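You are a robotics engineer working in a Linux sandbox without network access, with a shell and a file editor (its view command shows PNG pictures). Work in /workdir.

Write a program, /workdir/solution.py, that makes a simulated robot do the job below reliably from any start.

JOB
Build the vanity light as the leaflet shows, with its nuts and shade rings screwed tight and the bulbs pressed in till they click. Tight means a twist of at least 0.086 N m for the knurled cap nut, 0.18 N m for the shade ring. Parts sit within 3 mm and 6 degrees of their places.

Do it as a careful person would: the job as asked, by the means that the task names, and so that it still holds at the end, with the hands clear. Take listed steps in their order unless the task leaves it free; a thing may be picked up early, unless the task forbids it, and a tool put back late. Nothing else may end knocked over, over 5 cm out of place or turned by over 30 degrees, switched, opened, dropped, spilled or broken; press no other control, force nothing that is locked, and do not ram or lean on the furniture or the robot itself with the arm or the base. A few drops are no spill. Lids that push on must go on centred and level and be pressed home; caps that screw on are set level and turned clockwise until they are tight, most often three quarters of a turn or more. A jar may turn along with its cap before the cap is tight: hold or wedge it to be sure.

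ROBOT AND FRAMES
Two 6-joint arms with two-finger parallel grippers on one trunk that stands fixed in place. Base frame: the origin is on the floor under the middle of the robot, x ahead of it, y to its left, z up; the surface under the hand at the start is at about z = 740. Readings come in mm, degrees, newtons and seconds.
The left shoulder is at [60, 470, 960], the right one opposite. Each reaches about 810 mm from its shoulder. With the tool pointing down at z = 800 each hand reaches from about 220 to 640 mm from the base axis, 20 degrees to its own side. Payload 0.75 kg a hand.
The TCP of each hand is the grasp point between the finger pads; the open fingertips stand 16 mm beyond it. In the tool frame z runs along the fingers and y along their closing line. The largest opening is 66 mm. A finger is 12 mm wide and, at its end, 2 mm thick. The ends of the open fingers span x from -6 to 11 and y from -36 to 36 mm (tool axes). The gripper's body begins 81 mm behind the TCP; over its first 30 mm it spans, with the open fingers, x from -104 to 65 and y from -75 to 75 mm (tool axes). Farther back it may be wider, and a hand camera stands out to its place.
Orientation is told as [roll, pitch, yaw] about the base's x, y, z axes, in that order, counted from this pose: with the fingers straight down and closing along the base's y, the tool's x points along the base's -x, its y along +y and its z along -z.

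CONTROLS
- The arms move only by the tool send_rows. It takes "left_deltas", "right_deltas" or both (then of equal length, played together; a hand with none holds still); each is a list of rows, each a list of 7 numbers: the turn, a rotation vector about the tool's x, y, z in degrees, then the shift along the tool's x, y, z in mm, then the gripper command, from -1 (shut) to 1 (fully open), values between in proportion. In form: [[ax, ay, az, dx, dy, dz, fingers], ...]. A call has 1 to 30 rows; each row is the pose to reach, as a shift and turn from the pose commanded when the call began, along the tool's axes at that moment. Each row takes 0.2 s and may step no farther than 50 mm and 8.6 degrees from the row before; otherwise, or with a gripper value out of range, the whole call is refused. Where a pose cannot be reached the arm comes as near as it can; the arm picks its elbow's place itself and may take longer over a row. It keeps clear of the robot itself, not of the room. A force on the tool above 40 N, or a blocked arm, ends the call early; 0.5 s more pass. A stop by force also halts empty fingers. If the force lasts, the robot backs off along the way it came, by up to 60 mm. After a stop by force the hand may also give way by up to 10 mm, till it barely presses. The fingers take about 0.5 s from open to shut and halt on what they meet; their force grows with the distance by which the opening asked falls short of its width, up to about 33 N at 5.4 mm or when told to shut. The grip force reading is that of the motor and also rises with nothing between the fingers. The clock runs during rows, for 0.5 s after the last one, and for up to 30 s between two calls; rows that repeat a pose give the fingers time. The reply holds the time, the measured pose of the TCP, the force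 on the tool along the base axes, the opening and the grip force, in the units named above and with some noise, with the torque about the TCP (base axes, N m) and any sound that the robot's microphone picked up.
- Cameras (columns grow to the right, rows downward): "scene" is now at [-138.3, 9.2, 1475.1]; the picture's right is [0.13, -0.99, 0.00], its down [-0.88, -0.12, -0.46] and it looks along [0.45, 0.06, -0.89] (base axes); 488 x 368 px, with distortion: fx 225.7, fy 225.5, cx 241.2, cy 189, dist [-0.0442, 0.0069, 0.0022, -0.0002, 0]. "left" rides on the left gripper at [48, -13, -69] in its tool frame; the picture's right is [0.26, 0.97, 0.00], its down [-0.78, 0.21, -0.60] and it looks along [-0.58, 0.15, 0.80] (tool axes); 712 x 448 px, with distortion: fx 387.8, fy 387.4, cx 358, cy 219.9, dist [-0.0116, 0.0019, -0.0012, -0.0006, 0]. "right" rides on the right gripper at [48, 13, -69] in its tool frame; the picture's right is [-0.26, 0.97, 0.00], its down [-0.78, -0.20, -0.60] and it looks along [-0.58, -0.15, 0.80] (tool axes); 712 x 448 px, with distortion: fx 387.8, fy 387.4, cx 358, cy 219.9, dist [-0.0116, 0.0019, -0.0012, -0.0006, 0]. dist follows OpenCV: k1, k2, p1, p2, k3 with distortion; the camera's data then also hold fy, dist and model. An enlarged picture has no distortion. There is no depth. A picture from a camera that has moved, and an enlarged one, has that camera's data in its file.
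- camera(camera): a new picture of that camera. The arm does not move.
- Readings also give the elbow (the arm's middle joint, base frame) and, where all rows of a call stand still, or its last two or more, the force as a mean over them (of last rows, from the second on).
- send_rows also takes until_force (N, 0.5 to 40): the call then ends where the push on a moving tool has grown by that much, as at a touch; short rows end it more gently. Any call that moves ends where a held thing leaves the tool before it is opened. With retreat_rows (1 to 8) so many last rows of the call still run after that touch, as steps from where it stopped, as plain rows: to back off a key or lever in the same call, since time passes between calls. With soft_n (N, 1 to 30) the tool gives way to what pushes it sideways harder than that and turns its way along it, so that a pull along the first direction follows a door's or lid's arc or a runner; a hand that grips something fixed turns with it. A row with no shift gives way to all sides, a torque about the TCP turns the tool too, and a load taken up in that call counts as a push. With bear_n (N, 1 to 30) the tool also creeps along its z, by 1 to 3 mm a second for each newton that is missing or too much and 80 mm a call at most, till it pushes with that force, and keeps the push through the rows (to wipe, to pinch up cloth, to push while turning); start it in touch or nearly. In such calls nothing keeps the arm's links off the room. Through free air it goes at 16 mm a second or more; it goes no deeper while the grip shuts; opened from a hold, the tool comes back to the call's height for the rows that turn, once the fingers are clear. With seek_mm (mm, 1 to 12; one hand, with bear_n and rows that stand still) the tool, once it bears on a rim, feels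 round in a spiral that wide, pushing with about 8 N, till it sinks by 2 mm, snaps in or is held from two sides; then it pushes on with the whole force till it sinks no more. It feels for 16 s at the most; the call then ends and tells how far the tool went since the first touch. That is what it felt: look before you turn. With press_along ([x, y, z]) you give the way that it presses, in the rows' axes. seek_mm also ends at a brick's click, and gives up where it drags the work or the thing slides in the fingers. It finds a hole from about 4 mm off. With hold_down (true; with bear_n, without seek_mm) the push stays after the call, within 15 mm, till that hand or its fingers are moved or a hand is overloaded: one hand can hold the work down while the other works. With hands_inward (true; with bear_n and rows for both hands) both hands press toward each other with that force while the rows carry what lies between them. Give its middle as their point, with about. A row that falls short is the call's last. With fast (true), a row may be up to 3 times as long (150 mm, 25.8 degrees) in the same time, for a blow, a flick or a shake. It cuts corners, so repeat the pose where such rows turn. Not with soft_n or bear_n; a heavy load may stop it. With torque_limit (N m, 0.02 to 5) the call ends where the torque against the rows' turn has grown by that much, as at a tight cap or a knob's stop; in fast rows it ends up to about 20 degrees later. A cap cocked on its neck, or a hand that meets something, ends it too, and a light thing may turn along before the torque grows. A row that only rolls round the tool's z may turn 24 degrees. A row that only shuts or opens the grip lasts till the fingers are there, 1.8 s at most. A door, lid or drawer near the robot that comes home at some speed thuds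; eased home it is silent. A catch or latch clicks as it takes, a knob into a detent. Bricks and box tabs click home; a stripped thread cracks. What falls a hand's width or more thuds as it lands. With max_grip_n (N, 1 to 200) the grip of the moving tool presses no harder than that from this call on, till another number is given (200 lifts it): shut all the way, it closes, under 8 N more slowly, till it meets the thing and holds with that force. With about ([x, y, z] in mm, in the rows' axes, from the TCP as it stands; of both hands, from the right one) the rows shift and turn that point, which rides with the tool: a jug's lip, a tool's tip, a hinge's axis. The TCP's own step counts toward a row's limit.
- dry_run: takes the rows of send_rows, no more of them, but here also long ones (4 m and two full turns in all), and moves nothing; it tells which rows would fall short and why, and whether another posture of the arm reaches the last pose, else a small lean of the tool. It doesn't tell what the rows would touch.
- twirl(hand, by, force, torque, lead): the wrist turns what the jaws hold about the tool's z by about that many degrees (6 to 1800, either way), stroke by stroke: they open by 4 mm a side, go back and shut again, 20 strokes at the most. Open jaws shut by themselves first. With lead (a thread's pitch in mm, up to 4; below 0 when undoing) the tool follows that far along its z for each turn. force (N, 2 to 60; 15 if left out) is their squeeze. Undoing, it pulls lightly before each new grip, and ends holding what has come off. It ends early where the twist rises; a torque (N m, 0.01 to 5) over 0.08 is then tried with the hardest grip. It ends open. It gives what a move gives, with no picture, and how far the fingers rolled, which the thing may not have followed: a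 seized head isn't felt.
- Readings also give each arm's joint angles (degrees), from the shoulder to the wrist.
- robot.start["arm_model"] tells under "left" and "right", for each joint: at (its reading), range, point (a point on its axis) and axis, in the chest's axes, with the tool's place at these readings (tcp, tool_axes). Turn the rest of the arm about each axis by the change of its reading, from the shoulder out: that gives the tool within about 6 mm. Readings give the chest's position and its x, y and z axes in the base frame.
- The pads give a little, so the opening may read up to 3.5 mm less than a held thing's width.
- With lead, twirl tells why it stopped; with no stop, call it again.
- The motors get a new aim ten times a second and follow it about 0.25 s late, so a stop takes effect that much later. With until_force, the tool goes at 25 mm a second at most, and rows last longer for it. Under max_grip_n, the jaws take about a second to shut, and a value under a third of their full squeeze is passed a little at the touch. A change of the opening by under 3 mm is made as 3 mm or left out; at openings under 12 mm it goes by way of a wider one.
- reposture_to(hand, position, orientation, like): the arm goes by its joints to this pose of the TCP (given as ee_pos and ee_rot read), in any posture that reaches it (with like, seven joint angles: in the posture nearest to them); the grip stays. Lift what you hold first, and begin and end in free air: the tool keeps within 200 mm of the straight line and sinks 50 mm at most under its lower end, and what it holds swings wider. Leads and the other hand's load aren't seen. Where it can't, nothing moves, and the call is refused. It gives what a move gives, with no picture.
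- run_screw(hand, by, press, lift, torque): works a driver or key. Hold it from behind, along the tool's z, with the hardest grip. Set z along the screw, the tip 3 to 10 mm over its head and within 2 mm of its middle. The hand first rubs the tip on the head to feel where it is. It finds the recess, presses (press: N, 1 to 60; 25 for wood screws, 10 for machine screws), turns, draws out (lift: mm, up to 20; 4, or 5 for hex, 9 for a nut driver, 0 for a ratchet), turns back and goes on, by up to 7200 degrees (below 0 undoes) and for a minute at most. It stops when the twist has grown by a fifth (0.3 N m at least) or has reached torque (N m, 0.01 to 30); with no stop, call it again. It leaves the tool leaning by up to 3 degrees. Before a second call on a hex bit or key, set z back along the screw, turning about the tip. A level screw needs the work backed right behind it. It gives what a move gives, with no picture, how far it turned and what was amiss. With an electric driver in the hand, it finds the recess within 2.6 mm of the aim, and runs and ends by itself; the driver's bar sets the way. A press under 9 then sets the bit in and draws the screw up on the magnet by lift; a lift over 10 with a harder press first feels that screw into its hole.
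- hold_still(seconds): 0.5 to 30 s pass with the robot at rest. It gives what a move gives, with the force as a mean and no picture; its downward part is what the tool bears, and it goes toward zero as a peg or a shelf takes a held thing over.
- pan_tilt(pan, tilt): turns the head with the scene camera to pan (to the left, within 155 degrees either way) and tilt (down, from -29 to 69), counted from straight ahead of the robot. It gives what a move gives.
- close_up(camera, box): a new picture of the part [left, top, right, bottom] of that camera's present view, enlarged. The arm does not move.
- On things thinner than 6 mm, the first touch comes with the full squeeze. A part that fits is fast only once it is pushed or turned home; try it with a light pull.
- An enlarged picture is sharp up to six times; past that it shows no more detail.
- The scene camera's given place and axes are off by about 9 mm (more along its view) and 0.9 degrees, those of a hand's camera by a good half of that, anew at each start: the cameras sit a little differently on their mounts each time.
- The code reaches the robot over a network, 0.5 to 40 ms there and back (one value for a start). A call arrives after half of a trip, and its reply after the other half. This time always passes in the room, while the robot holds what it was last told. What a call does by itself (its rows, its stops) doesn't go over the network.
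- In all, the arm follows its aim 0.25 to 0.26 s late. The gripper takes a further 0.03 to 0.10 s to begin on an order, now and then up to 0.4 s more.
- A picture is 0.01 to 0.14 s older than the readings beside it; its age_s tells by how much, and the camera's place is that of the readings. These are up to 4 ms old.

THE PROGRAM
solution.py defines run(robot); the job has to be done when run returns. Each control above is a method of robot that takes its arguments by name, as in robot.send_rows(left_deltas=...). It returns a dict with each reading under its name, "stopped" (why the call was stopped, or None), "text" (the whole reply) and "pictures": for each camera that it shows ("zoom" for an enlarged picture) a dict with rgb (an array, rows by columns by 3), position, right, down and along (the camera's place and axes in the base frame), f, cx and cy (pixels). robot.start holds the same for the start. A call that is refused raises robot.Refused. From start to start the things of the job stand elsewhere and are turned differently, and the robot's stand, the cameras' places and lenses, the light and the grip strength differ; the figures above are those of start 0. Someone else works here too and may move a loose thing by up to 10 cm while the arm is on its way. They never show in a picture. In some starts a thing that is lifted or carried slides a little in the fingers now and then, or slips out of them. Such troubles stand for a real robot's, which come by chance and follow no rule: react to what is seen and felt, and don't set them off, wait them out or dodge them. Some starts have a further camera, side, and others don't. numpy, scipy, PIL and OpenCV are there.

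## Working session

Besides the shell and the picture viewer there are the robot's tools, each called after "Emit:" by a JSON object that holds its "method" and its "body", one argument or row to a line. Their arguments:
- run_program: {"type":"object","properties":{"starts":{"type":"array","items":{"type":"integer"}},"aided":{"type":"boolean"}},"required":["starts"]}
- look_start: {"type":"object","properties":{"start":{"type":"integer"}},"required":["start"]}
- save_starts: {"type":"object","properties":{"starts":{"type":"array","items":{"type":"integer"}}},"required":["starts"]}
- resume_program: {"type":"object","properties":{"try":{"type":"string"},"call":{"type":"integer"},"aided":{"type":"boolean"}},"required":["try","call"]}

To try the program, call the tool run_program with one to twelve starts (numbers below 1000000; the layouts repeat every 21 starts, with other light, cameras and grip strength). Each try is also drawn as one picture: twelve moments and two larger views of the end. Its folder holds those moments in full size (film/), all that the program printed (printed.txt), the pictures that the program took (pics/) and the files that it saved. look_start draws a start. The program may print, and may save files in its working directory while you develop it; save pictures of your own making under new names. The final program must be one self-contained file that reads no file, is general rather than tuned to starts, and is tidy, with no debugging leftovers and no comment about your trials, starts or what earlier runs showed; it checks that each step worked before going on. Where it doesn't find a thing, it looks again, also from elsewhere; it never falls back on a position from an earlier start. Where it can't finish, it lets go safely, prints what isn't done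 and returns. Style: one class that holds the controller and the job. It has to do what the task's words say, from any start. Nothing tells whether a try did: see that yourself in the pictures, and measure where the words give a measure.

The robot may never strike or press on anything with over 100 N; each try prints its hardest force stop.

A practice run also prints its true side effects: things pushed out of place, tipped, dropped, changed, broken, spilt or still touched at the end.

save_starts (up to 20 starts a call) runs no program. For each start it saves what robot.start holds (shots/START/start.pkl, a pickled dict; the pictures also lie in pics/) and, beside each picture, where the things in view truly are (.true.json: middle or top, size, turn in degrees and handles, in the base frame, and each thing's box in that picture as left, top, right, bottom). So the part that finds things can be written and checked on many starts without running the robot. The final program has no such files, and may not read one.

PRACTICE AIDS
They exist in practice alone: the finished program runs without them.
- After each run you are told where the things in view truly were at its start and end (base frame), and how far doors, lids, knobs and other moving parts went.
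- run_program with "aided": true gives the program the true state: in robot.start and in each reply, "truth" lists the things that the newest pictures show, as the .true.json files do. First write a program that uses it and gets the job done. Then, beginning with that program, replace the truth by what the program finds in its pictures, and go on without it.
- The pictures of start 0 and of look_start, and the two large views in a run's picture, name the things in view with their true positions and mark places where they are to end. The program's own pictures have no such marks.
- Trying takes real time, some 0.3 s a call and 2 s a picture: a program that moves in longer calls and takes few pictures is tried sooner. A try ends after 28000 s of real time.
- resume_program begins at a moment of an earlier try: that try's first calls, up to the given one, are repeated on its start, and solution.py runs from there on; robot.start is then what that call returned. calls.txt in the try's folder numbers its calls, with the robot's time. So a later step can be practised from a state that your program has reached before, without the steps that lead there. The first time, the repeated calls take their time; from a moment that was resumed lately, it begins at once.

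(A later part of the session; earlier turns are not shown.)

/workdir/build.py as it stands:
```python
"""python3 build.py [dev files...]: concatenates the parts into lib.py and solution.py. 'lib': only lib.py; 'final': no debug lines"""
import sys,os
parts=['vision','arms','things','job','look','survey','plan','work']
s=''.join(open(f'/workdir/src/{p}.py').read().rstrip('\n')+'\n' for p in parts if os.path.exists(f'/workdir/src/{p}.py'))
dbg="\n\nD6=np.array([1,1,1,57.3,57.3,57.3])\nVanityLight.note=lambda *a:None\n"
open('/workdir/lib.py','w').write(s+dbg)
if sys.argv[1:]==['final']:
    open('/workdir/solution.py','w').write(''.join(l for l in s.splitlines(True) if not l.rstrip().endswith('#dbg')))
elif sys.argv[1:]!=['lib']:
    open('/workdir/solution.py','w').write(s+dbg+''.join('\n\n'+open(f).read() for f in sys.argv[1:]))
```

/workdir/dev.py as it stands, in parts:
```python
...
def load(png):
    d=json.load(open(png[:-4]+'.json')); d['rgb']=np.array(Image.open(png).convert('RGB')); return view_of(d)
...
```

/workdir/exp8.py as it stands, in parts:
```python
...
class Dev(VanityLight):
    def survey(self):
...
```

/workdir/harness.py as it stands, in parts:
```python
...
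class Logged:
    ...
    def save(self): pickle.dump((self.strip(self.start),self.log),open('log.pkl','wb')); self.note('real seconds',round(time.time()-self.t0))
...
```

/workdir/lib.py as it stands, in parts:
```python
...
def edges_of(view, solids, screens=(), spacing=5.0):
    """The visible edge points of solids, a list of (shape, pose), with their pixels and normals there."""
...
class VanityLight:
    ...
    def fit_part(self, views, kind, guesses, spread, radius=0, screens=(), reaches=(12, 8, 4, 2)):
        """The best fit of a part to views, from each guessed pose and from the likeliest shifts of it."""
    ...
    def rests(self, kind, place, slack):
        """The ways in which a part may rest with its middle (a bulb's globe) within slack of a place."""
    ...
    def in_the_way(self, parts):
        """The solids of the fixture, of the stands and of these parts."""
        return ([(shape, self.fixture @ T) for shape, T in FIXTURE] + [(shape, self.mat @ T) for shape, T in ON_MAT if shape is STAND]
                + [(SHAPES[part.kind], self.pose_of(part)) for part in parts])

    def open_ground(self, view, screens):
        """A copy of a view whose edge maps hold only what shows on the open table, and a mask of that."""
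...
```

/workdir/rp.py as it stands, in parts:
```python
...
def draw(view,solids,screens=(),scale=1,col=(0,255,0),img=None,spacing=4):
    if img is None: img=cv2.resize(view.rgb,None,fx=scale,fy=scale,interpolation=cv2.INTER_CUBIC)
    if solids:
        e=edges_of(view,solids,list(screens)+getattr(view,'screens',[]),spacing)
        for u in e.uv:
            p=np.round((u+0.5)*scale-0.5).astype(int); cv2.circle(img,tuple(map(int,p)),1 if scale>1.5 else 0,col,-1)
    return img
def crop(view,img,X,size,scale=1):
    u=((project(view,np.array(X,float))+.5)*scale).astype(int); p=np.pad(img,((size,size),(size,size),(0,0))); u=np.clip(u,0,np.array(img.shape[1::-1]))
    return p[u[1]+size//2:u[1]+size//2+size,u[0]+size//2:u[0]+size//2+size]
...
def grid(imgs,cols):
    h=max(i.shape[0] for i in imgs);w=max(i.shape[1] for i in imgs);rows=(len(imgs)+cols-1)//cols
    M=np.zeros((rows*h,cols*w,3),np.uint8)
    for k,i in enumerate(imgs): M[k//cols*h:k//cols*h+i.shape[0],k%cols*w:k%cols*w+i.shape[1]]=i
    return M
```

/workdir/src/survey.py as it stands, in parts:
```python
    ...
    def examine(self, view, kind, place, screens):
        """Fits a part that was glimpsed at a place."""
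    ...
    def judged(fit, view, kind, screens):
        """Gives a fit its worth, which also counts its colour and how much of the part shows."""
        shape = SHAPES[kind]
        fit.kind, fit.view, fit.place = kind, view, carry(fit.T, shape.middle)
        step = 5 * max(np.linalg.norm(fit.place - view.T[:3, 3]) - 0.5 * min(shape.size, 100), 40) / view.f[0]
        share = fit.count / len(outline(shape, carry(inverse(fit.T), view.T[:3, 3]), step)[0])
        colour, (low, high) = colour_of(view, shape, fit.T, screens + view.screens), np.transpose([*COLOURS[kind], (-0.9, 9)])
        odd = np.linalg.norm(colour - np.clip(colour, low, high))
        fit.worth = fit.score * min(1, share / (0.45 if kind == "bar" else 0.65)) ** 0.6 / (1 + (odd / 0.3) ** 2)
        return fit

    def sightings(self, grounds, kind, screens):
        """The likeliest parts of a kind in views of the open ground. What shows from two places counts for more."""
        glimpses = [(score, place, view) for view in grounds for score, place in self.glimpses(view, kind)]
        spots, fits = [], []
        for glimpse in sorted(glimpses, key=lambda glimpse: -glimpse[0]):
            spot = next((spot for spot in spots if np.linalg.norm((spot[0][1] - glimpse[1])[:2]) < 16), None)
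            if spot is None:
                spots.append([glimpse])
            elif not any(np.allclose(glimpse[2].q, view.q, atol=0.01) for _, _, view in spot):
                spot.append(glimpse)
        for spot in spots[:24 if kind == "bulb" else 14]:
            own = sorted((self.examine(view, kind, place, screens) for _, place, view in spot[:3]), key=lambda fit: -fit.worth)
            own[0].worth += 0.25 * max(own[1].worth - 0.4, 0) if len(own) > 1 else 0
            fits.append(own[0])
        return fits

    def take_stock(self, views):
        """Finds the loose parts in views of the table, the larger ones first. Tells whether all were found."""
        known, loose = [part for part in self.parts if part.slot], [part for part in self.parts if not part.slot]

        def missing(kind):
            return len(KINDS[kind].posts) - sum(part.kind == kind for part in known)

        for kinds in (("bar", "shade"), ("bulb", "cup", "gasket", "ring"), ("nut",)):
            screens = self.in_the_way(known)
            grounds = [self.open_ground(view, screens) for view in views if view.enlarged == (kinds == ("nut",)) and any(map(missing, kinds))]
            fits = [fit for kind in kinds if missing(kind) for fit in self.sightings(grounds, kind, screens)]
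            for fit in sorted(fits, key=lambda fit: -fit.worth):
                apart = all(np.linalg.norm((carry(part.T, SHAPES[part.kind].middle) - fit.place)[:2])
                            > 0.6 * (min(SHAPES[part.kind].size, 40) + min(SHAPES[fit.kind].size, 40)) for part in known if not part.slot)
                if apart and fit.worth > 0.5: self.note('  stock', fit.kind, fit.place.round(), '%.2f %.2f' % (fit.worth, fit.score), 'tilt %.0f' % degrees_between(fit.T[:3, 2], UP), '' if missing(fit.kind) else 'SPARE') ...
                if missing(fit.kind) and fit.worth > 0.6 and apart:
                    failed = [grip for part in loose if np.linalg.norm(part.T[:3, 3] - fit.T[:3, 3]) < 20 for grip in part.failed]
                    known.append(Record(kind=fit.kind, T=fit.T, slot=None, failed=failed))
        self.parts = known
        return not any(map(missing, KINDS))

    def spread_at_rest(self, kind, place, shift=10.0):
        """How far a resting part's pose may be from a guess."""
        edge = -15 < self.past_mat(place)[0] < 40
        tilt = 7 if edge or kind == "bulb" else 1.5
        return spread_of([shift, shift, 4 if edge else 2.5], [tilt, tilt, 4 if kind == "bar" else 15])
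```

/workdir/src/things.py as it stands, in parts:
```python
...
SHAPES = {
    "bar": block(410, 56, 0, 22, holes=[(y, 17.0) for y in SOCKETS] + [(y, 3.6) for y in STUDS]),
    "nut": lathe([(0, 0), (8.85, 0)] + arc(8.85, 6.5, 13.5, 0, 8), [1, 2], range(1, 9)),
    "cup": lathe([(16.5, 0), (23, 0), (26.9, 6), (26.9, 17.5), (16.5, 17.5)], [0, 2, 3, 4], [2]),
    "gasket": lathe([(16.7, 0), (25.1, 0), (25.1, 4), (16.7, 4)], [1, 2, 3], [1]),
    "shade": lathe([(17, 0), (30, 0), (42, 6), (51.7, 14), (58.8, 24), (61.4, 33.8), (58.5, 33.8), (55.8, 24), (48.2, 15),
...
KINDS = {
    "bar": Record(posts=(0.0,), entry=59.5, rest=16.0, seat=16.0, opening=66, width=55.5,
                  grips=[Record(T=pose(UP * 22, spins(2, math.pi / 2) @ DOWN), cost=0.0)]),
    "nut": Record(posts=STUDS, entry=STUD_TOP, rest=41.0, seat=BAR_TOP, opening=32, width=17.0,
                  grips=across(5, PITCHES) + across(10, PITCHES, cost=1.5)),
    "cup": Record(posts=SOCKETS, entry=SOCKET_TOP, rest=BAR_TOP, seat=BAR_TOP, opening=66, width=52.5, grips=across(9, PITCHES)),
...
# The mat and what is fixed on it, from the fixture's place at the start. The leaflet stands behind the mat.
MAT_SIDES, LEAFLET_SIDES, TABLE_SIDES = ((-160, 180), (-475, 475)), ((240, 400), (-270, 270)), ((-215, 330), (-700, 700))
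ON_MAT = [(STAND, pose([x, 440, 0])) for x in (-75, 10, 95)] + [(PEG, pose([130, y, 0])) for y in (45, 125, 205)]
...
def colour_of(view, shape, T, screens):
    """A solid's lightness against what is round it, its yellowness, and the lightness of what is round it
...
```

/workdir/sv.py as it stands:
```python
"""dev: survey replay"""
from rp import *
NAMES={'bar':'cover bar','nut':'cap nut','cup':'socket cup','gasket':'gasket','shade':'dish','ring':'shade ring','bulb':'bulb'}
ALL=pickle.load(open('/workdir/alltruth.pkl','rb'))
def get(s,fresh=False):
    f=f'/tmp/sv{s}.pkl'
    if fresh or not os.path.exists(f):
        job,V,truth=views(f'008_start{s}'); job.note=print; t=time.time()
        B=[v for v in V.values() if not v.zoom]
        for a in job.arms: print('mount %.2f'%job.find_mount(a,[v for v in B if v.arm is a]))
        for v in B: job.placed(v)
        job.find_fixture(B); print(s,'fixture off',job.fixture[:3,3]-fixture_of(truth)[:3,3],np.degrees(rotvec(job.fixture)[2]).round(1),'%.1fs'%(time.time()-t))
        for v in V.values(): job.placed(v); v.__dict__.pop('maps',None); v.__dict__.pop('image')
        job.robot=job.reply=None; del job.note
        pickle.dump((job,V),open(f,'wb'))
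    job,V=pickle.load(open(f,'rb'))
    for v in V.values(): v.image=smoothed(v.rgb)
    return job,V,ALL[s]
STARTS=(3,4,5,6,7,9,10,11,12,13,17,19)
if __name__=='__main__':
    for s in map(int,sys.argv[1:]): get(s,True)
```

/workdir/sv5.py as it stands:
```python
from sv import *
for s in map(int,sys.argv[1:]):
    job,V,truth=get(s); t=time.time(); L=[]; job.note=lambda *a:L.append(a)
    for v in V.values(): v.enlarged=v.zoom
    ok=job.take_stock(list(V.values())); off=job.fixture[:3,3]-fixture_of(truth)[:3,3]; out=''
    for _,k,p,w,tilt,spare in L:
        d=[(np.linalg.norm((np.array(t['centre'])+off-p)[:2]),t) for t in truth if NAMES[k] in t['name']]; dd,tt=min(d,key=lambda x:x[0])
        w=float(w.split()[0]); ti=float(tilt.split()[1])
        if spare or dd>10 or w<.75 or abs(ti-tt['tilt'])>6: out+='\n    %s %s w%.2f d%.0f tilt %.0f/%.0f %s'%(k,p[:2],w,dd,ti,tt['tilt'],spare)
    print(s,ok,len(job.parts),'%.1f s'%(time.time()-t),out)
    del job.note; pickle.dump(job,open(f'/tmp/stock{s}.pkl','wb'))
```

View /workdir/m1.png

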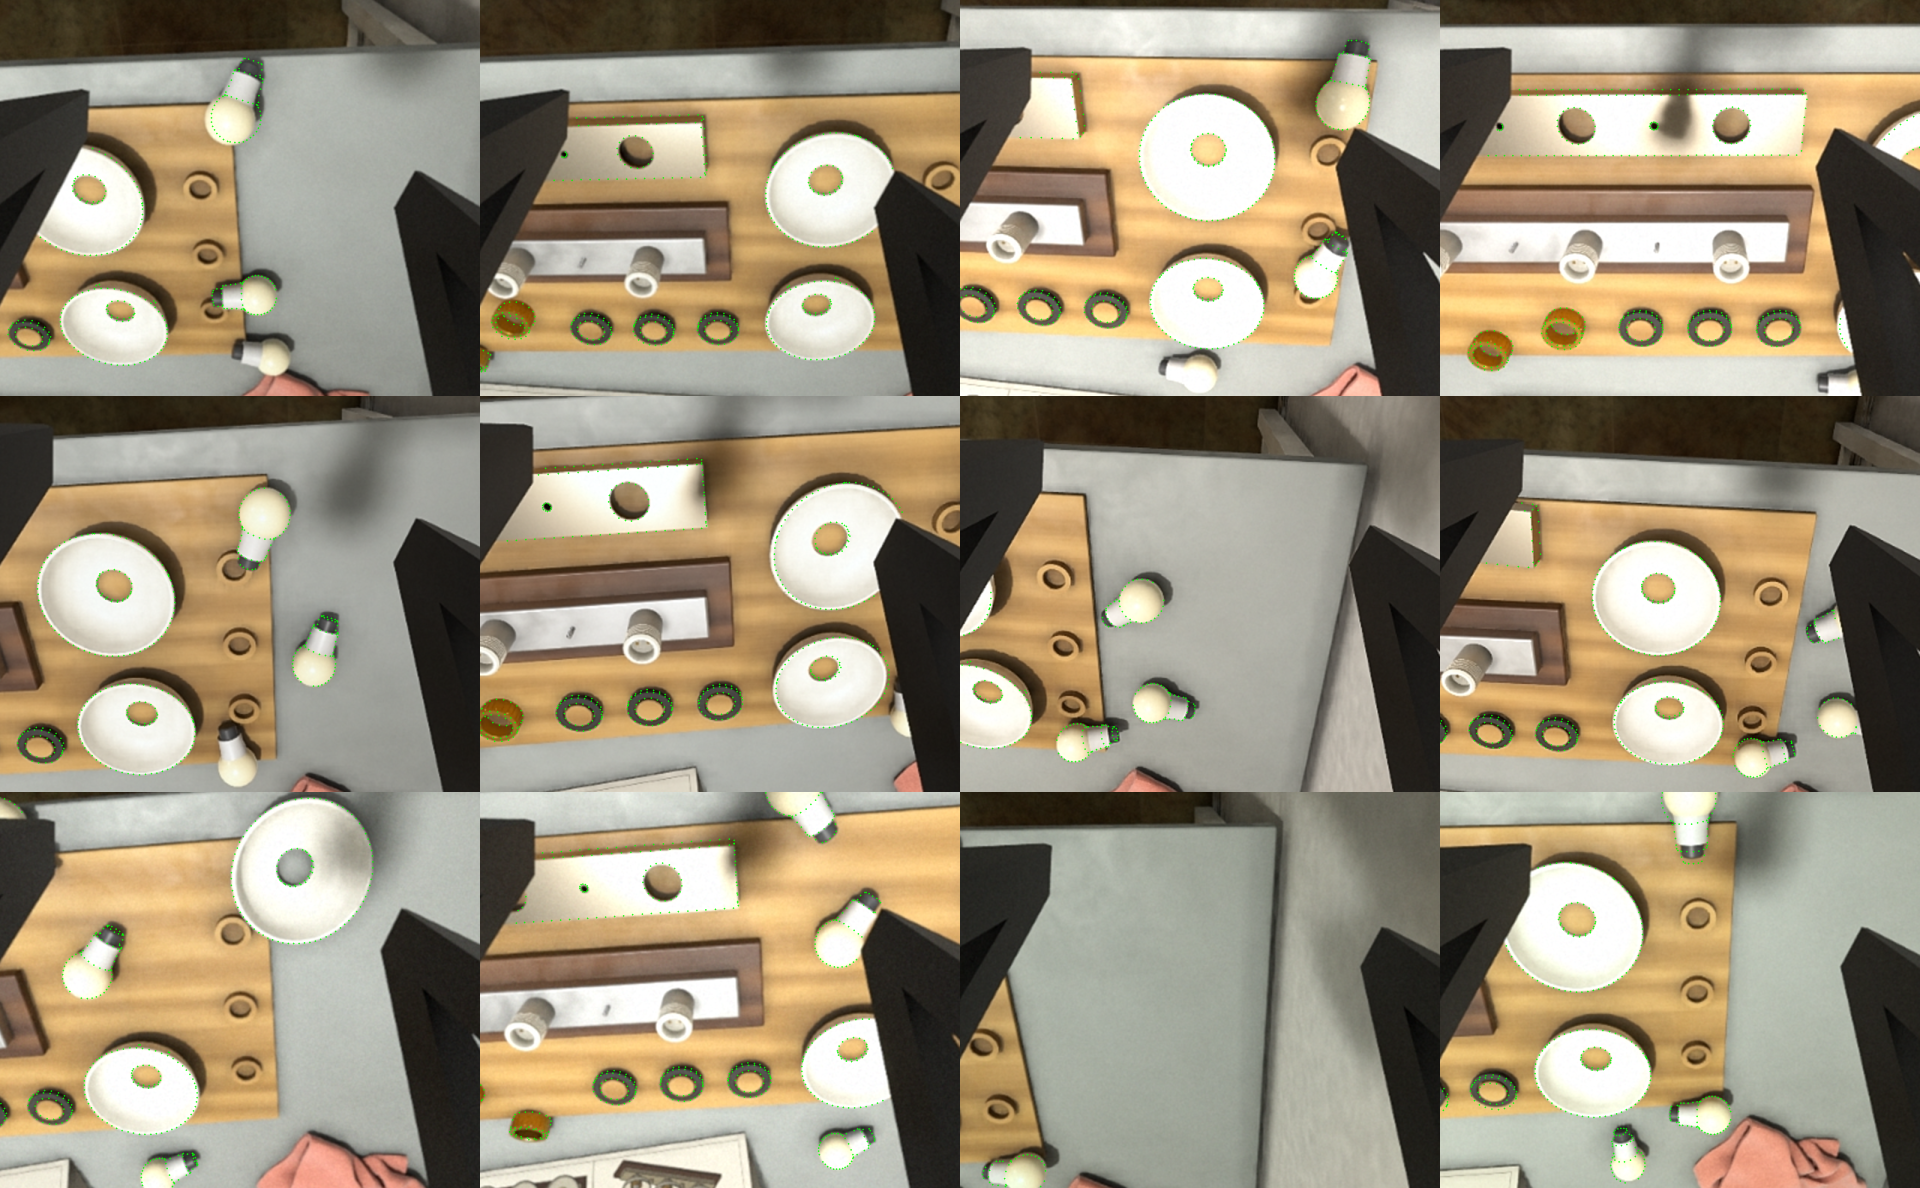

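```bash
cd /workdir; python3 - <<'E'
p='/workdir/src/survey.py'; s=open(p).read()
a=s.index('    def sightings('); b=s.index('    def take_stock')
s=s[:a]+'''    def sightings(self, grounds, kind, screens):
        """The likeliest parts of a kind in views of the open ground, each judged by all views that show it."""
        glimpses = sorted(((score, place, view) for view in grounds for score, place in self.glimpses(view, kind)), key=lambda g: -g[0])
        tried, fits = [], []
        for _, place, view in glimpses:
            if len(tried) < 26 and sum(np.linalg.norm((place - other)[:2]) < 16 for other in tried) < 2:
                tried.append(place)
                fits.append(self.examine(view, kind, place, screens))
        best = []
        for fit in sorted(fits, key=lambda fit: -fit.worth):
            if fit.worth > 0.45 and all(np.linalg.norm(fit.place - other.place) > 16 for other in best):
                best.append(fit)
        for fit in best:
            spread, alike = self.spread_at_rest(kind, fit.place), [fit]
            for view in grounds:
                if view is not fit.view and len(edges_of(view, [(SHAPES[kind], fit.T)], screens + view.screens).X) > 0.3 * fit.count:
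                    other = self.fit_part([view], kind, [fit.T], spread, view.f[0] / 30, screens, (6, 4, 2))
                    alike.append(self.judged(other, view, kind, screens))
            mean = np.average([other.score for other in alike], weights=[other.share ** 2 + 1e-6 for other in alike])
            vars(fit).update(vars(max(alike, key=lambda other: other.worth)))
            fit.worth *= (mean / fit.score) ** 0.7
        return best

'''+s[b:]
s=s.replace("        share = fit.count /","        fit.share = fit.count /").replace("min(1, share / (0.45","min(1, fit.share / (0.45")
s=s.replace('(("bar", "shade"), ("bulb", "cup", "gasket", "ring"), ("nut",))','(("bar", "shade"), ("cup", "gasket", "ring"), ("bulb",), ("nut",))')
s=s.replace("fit.worth > 0.6 and apart","fit.worth > 0.52 and apart")
open(p,'w').write(s)
p='/workdir/src/things.py'; s=open(p).read()
s=s.replace("((-215, 330), (-700, 700))","((-205, 330), (-700, 700))")
open(p,'w').write(s)
p='/workdir/sv5.py'; s=open(p).read()
s=s.replace("if spare or dd>10 or w<.75 or abs(ti-tt['tilt'])>6:","if spare and w>.62 or not spare and (w<.72 or dd>15 and k not in('ring','bulb') or dd<15 and abs(ti-tt['tilt'])>8 and k!='bulb'):")
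s=s.replace("print(s,ok,len(job.parts),","print(s,ok,len(job.parts),[k for k in KINDS if sum(p.kind==k for p in job.parts)<len(KINDS[k].posts)],'bar',[l[3] for l in L if l[1]=='bar'][:1],")
open(p,'w').write(s)
E
python3 build.py lib; export OMP_NUM_THREADS=1 OPENBLAS_NUM_THREADS=1; (python3 sv5.py 3 4 5 6 7 9 > /tmp/a.txt 2>&1 & python3 sv5.py 10 11 12 13 17 19 > /tmp/b.txt 2>&1; wait); cat /tmp/a.txt /tmp/b.txt | cut -c1-150
```

```text
3 False 17 ['bulb'] bar ['0.86 0.86'] 22.5 s 
    cup [ 348. -294.] w0.70 d6 tilt 21/0 
    bulb [621. 547.] w0.51 d19 tilt 85/75 
4 True 18 [] bar ['0.82 0.83'] 26.0 s 
    cup [ 298. -162.] w0.80 d0 tilt 11/0 
    nut [641. -57.] w0.68 d0 tilt 88/87 
5 True 18 [] bar ['0.89 0.91'] 25.0 s 
    bulb [519. 609.] w0.68 d62 tilt 75/90 
    nut [ 238. -552.] w0.66 d174 tilt 90/0 SPARE
6 True 18 [] bar ['0.87 0.87'] 21.0 s 
    cup [ 366. -192.] w0.71 d3 tilt 0/0 
    cup [471. -88.] w0.70 d1 tilt 0/0 
7 True 18 [] bar ['0.88 0.89'] 23.6 s 
    bar [277.  81.] w0.63 d63 tilt 7/0 SPARE
    nut [ 240. -526.] w0.65 d187 tilt 90/0 SPARE
9 False 17 ['bulb'] bar ['0.83 0.84'] 22.9 s 
    bar [384.  63.] w0.65 d142 tilt 1/0 SPARE
    ring [556. -81.] w0.71 d2 tilt 0/0 
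10 False 17 ['bulb'] bar ['0.80 0.79'] 24.3 s 
    bar [330. 110.] w0.65 d139 tilt 1/0 SPARE
    bar [275. 246.] w0.64 d57 tilt 6/0 SPARE
    bar [275. 218.] w0.63 d65 tilt 6/0 SPARE
    bar [275. 161.] w0.63 d105 tilt 6/0 SPARE
    ring [638. 172.] w0.68 d1 tilt 22/19 
    bulb [703. 575.] w0.71 d3 tilt 74/76 
11 False 17 ['bulb'] bar ['0.83 0.84'] 24.0 s 
    shade [622.  17.] w0.77 d19 tilt 11/10 
    bar [315. 209.] w0.64 d140 tilt 1/0 SPARE
    bar [259. 285.] w0.63 d85 tilt 6/0 SPARE
    nut [311.  99.] w0.68 d3 tilt 0/0 
12 True 18 [] bar ['0.89 0.89'] 27.4 s 
    bar [272. 104.] w0.66 d69 tilt 6/0 SPARE
    bar [272. 166.] w0.66 d59 tilt 6/0 SPARE
    bar [273. 139.] w0.65 d55 tilt 6/0 SPARE
    bar [272.  83.] w0.64 d84 tilt 7/0 SPARE
    cup [ 276. -303.] w0.77 d5 tilt 12/23 
13 True 18 [] bar ['0.85 0.85'] 24.4 s 
    bar [325. 115.] w0.75 d140 tilt 0/0 SPARE
    bar [270. 246.] w0.64 d56 tilt 5/0 SPARE
    bar [325. 171.] w0.63 d84 tilt 1/0 SPARE
    bulb [465. 779.] w0.66 d151 tilt 75/87 
    bulb [596. 684.] w0.56 d6 tilt 92/76 
17 True 18 [] bar ['0.85 0.85'] 24.1 s 
    bar [273. 205.] w0.64 d57 tilt 7/0 SPARE
    bar [273. 186.] w0.63 d58 tilt 7/0 SPARE
    bar [273. 156.] w0.63 d70 tilt 7/0 SPARE
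    cup [ 302. -125.] w0.70 d2 tilt 19/0 
19 True 18 [] bar ['0.78 0.81'] 23.4 s 
    cup [ 328. -288.] w0.71 d7 tilt 15/18 
    ring [636. -11.] w0.71 d6 tilt 27/19 
    cup [421. -89.] w0.71 d4 tilt 1/0 
    nut [658. -95.] w0.77 d4 tilt 89/0 
```

```bash
cd /workdir; cat > sv7.py <<'E'
from sv import *
ims=[]
for s in map(int,sys.argv[1:]):
    job,V,truth=get(s); J=pickle.load(open(f'/tmp/stock{s}.pkl','rb')); screens=job.in_the_way([p for p in J.parts if p.kind not in('bulb','nut')])
    for n,v in V.items():
        if v.zoom or v.arm.side<0: continue
        g=job.open_ground(v,screens)
        for sc,p in sorted(job.glimpses(g,'bulb'),key=lambda x:-x[0]):
            f=job.examine(g,'bulb',p,screens)
            if f.worth>.72 or any(np.linalg.norm(f.place-q.T[:3,3])<50 for q in J.parts if q.kind=='bulb' and 0): continue
            b=job.judged(job.fit_part([g],'bulb',job.rests('bulb',p,10),job.spread_at_rest('bulb',p),screens=screens,reaches=(8,6,4,2)),g,'bulb',screens)
            if max(b.worth,f.worth)<.4: continue
            print(s,n,'%.2f'%sc,p.round(),'examine %.2f %.2f  all %.2f %.2f share %.2f'%(f.worth,f.score,b.worth,b.score,b.share),colour_of(g,SHAPES['bulb'],b.T,screens))
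            ims.append(crop(v,draw(v,[(SHAPES['bulb'],b.T)],scale=3,spacing=4),b.place,280,3))
save(grid(ims,6))
E
rm -f m1.png; python3 sv7.py 3 9 10 11 13 5
```

```text
3 3 0.66 [769. 691. 762.] examine 0.42 0.76  all 0.37 0.68 share 0.26 [-0.31  0.53 -0.19]
3 3 0.64 [645. 543. 762.] examine 0.64 0.64  all 0.87 0.87 share 0.86 [ 0.09  0.26 -0.12]
3 3 0.64 [649. 540. 762.] examine 0.41 0.41  all 0.87 0.87 share 0.86 [ 0.1   0.25 -0.12]
3 3 0.56 [581. 547. 762.] examine 0.44 0.47  all 0.28 0.44 share 0.42 [-0.34  0.6  -0.03]
3 3 0.54 [441. 618. 762.] examine 0.33 0.33  all 0.69 0.69 share 0.67 [ 0.01  0.21 -0.02]
3 3 0.53 [569. 549. 771.] examine 0.47 0.52  all 0.49 0.54 share 0.72 [-0.23  0.59 -0.12]
3 12 0.75 [652. 551. 762.] examine 0.49 0.49  all 0.88 0.88 share 0.75 [ 0.26  0.28 -0.18]
3 12 0.72 [652. 550. 762.] examine 0.44 0.44  all 0.88 0.88 share 0.75 [ 0.26  0.29 -0.18]
3 12 0.64 [574. 641. 762.] examine 0.60 0.93  all 0.60 0.93 share 0.32 [ 0.16  0.19 -0.08]
3 12 0.54 [776. 700. 762.] examine 0.42 0.64  all 0.41 0.75 share 0.24 [-0.24  0.52 -0.16]
3 12 0.49 [619. 159. 762.] examine 0.46 0.48  all 0.48 0.49 share 0.70 [-0.28  0.52 -0.02]
9 3 0.71 [345. 675. 762.] examine 0.66 0.66  all 0.75 0.75 share 0.77 [0.12 0.27 0.01]
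9 3 0.55 [345. 670. 762.] examine 0.52 0.52  all 0.74 0.74 share 0.77 [0.11 0.27 0.01]
9 3 0.51 [617. 427. 762.] examine 0.44 0.52  all 0.10 0.52 share 0.26 [-0.68  0.23  0.04]
9 3 0.47 [599. 664. 762.] examine 0.36 0.47  all 0.40 0.54 share 0.44 [-0.19  0.57 -0.09]
9 3 0.45 [491. 652. 771.] examine 0.38 0.47  all 0.40 0.48 share 0.50 [-0.12  0.54 -0.1 ]
9 21 0.48 [679. -62. 762.] examine 0.27 0.40  all 0.41 0.42 share 0.65 [ 0.34  0.06 -0.11]
10 3 0.65 [405. 544. 771.] examine 0.71 0.71  all 0.71 0.71 share 0.87 [ 0.09  0.25 -0.07]
10 3 0.60 [712. 557. 762.] examine 0.67 0.67  all 0.38 0.69 share 0.24 [ 0.17  0.14 -0.03]
10 21 0.73 [265. 510. 762.] examine 0.37 0.63  all 0.53 0.69 share 0.42 [-0.11  0.22 -0.06]
10 21 0.66 [261. 500. 762.] examine 0.44 0.60  all 0.48 0.66 share 0.39 [ 0.09  0.2  -0.07]
10 21 0.50 [408. -37. 771.] examine 0.42 0.60  all 0.40 0.59 share 0.45 [-0.39  0.39 -0.23]
11 3 0.62 [490. 790. 771.] examine 0.72 0.72  all 0.51 0.84 share 0.28 [ 0.32  0.03 -0.21]
11 3 0.48 [440. 788. 771.] examine 0.44 0.56  all 0.42 0.56 share 0.45 [-0.35  0.5  -0.13]
11 3 0.45 [505. 715. 771.] examine 0.33 0.33  all 0.42 0.42 share 0.66 [-0.02  0.18 -0.11]
11 12 0.46 [655. 648. 762.] examine 0.37 0.58  all 0.65 0.74 share 0.56 [-0.66  0.09 -0.02]
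11 21 0.49 [594.  15. 762.] examine 0.41 0.43  all 0.24 0.58 share 0.20 [-0.38  0.3  -0.13]
13 3 0.66 [481. 773. 762.] examine 0.66 0.66  all 0.66 0.66 share 0.86 [ 0.08  0.16 -0.04]
13 3 0.64 [620. 686. 762.] examine 0.56 0.56  all 0.34 0.70 share 0.20 [ 0.35  0.11 -0.13]
13 3 0.64 [475. 772. 771.] examine 0.66 0.66  all 0.66 0.66 share 0.87 [ 0.09  0.16 -0.04]
13 3 0.61 [727. 851. 762.] examine 0.41 0.70  all 0.41 0.78 share 0.24 [-0.32  0.5  -0.18]
13 3 0.59 [581. 716. 762.] examine 0.43 0.43  all 0.32 0.46 share 0.36 [-0.13  0.53 -0.12]
13 3 0.54 [572. 713. 771.] examine 0.47 0.47  all 0.39 0.54 share 0.38 [-0.15  0.53 -0.11]
13 3 0.53 [303. 732. 762.] examine 0.38 0.38  all 0.83 0.83 share 0.69 [ 0.12  0.2  -0.06]
13 3 0.51 [461. 778. 762.] examine 0.27 0.34  all 0.44 0.44 share 0.88 [ 0.01  0.1  -0.04]
13 12 0.47 [616. 692. 771.] examine 0.49 0.75  all 0.47 0.83 share 0.25 [-1.35  0.16 -0.06]
13 21 0.52 [364. 547. 771.] examine 0.46 0.47  all 0.46 0.47 share 0.64 [ 0.35  0.06 -0.14]
5 3 0.66 [496. 561. 771.] examine 0.68 0.75  all 0.78 0.78 share 0.68 [-0.02  0.17 -0.1 ]
5 3 0.64 [722. 640. 762.] examine 0.42 0.65  all 0.45 0.81 share 0.25 [-0.28  0.5  -0.19]
5 3 0.60 [505. 547. 771.] examine 0.54 0.65  all 0.75 0.75 share 0.68 [-0.02  0.18 -0.1 ]
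5 3 0.60 [532. 594. 762.] examine 0.69 0.69  all 0.69 0.69 share 0.88 [-0.01  0.15 -0.06]
5 3 0.56 [352. 582. 762.] examine 0.47 0.88  all 0.47 0.88 share 0.23 [-0.29  0.15  0.  ]
5 3 0.51 [705. 679. 762.] examine 0.42 0.54  all 0.32 0.58 share 0.24 [-0.14  0.47 -0.21]
5 12 0.64 [536. 596. 762.] examine 0.67 0.67  all 0.70 0.70 share 0.72 [ 0.13  0.13 -0.07]
5 12 0.55 [723. 644. 762.] examine 0.44 0.65  all 0.39 0.71 share 0.24 [-0.24  0.49 -0.19]
5 12 0.54 [700. 660. 762.] examine 0.36 0.63  all 0.55 0.58 share 0.60 [-0.2   0.46 -0.17]
5 21 0.58 [361. 583. 762.] examine 0.68 0.68  all 0.68 0.68 share 0.87 [ 0.07  0.17 -0.09]
5 21 0.57 [356. 569. 771.] examine 0.65 0.65  all 0.66 0.66 share 0.87 [ 0.08  0.16 -0.09]
```

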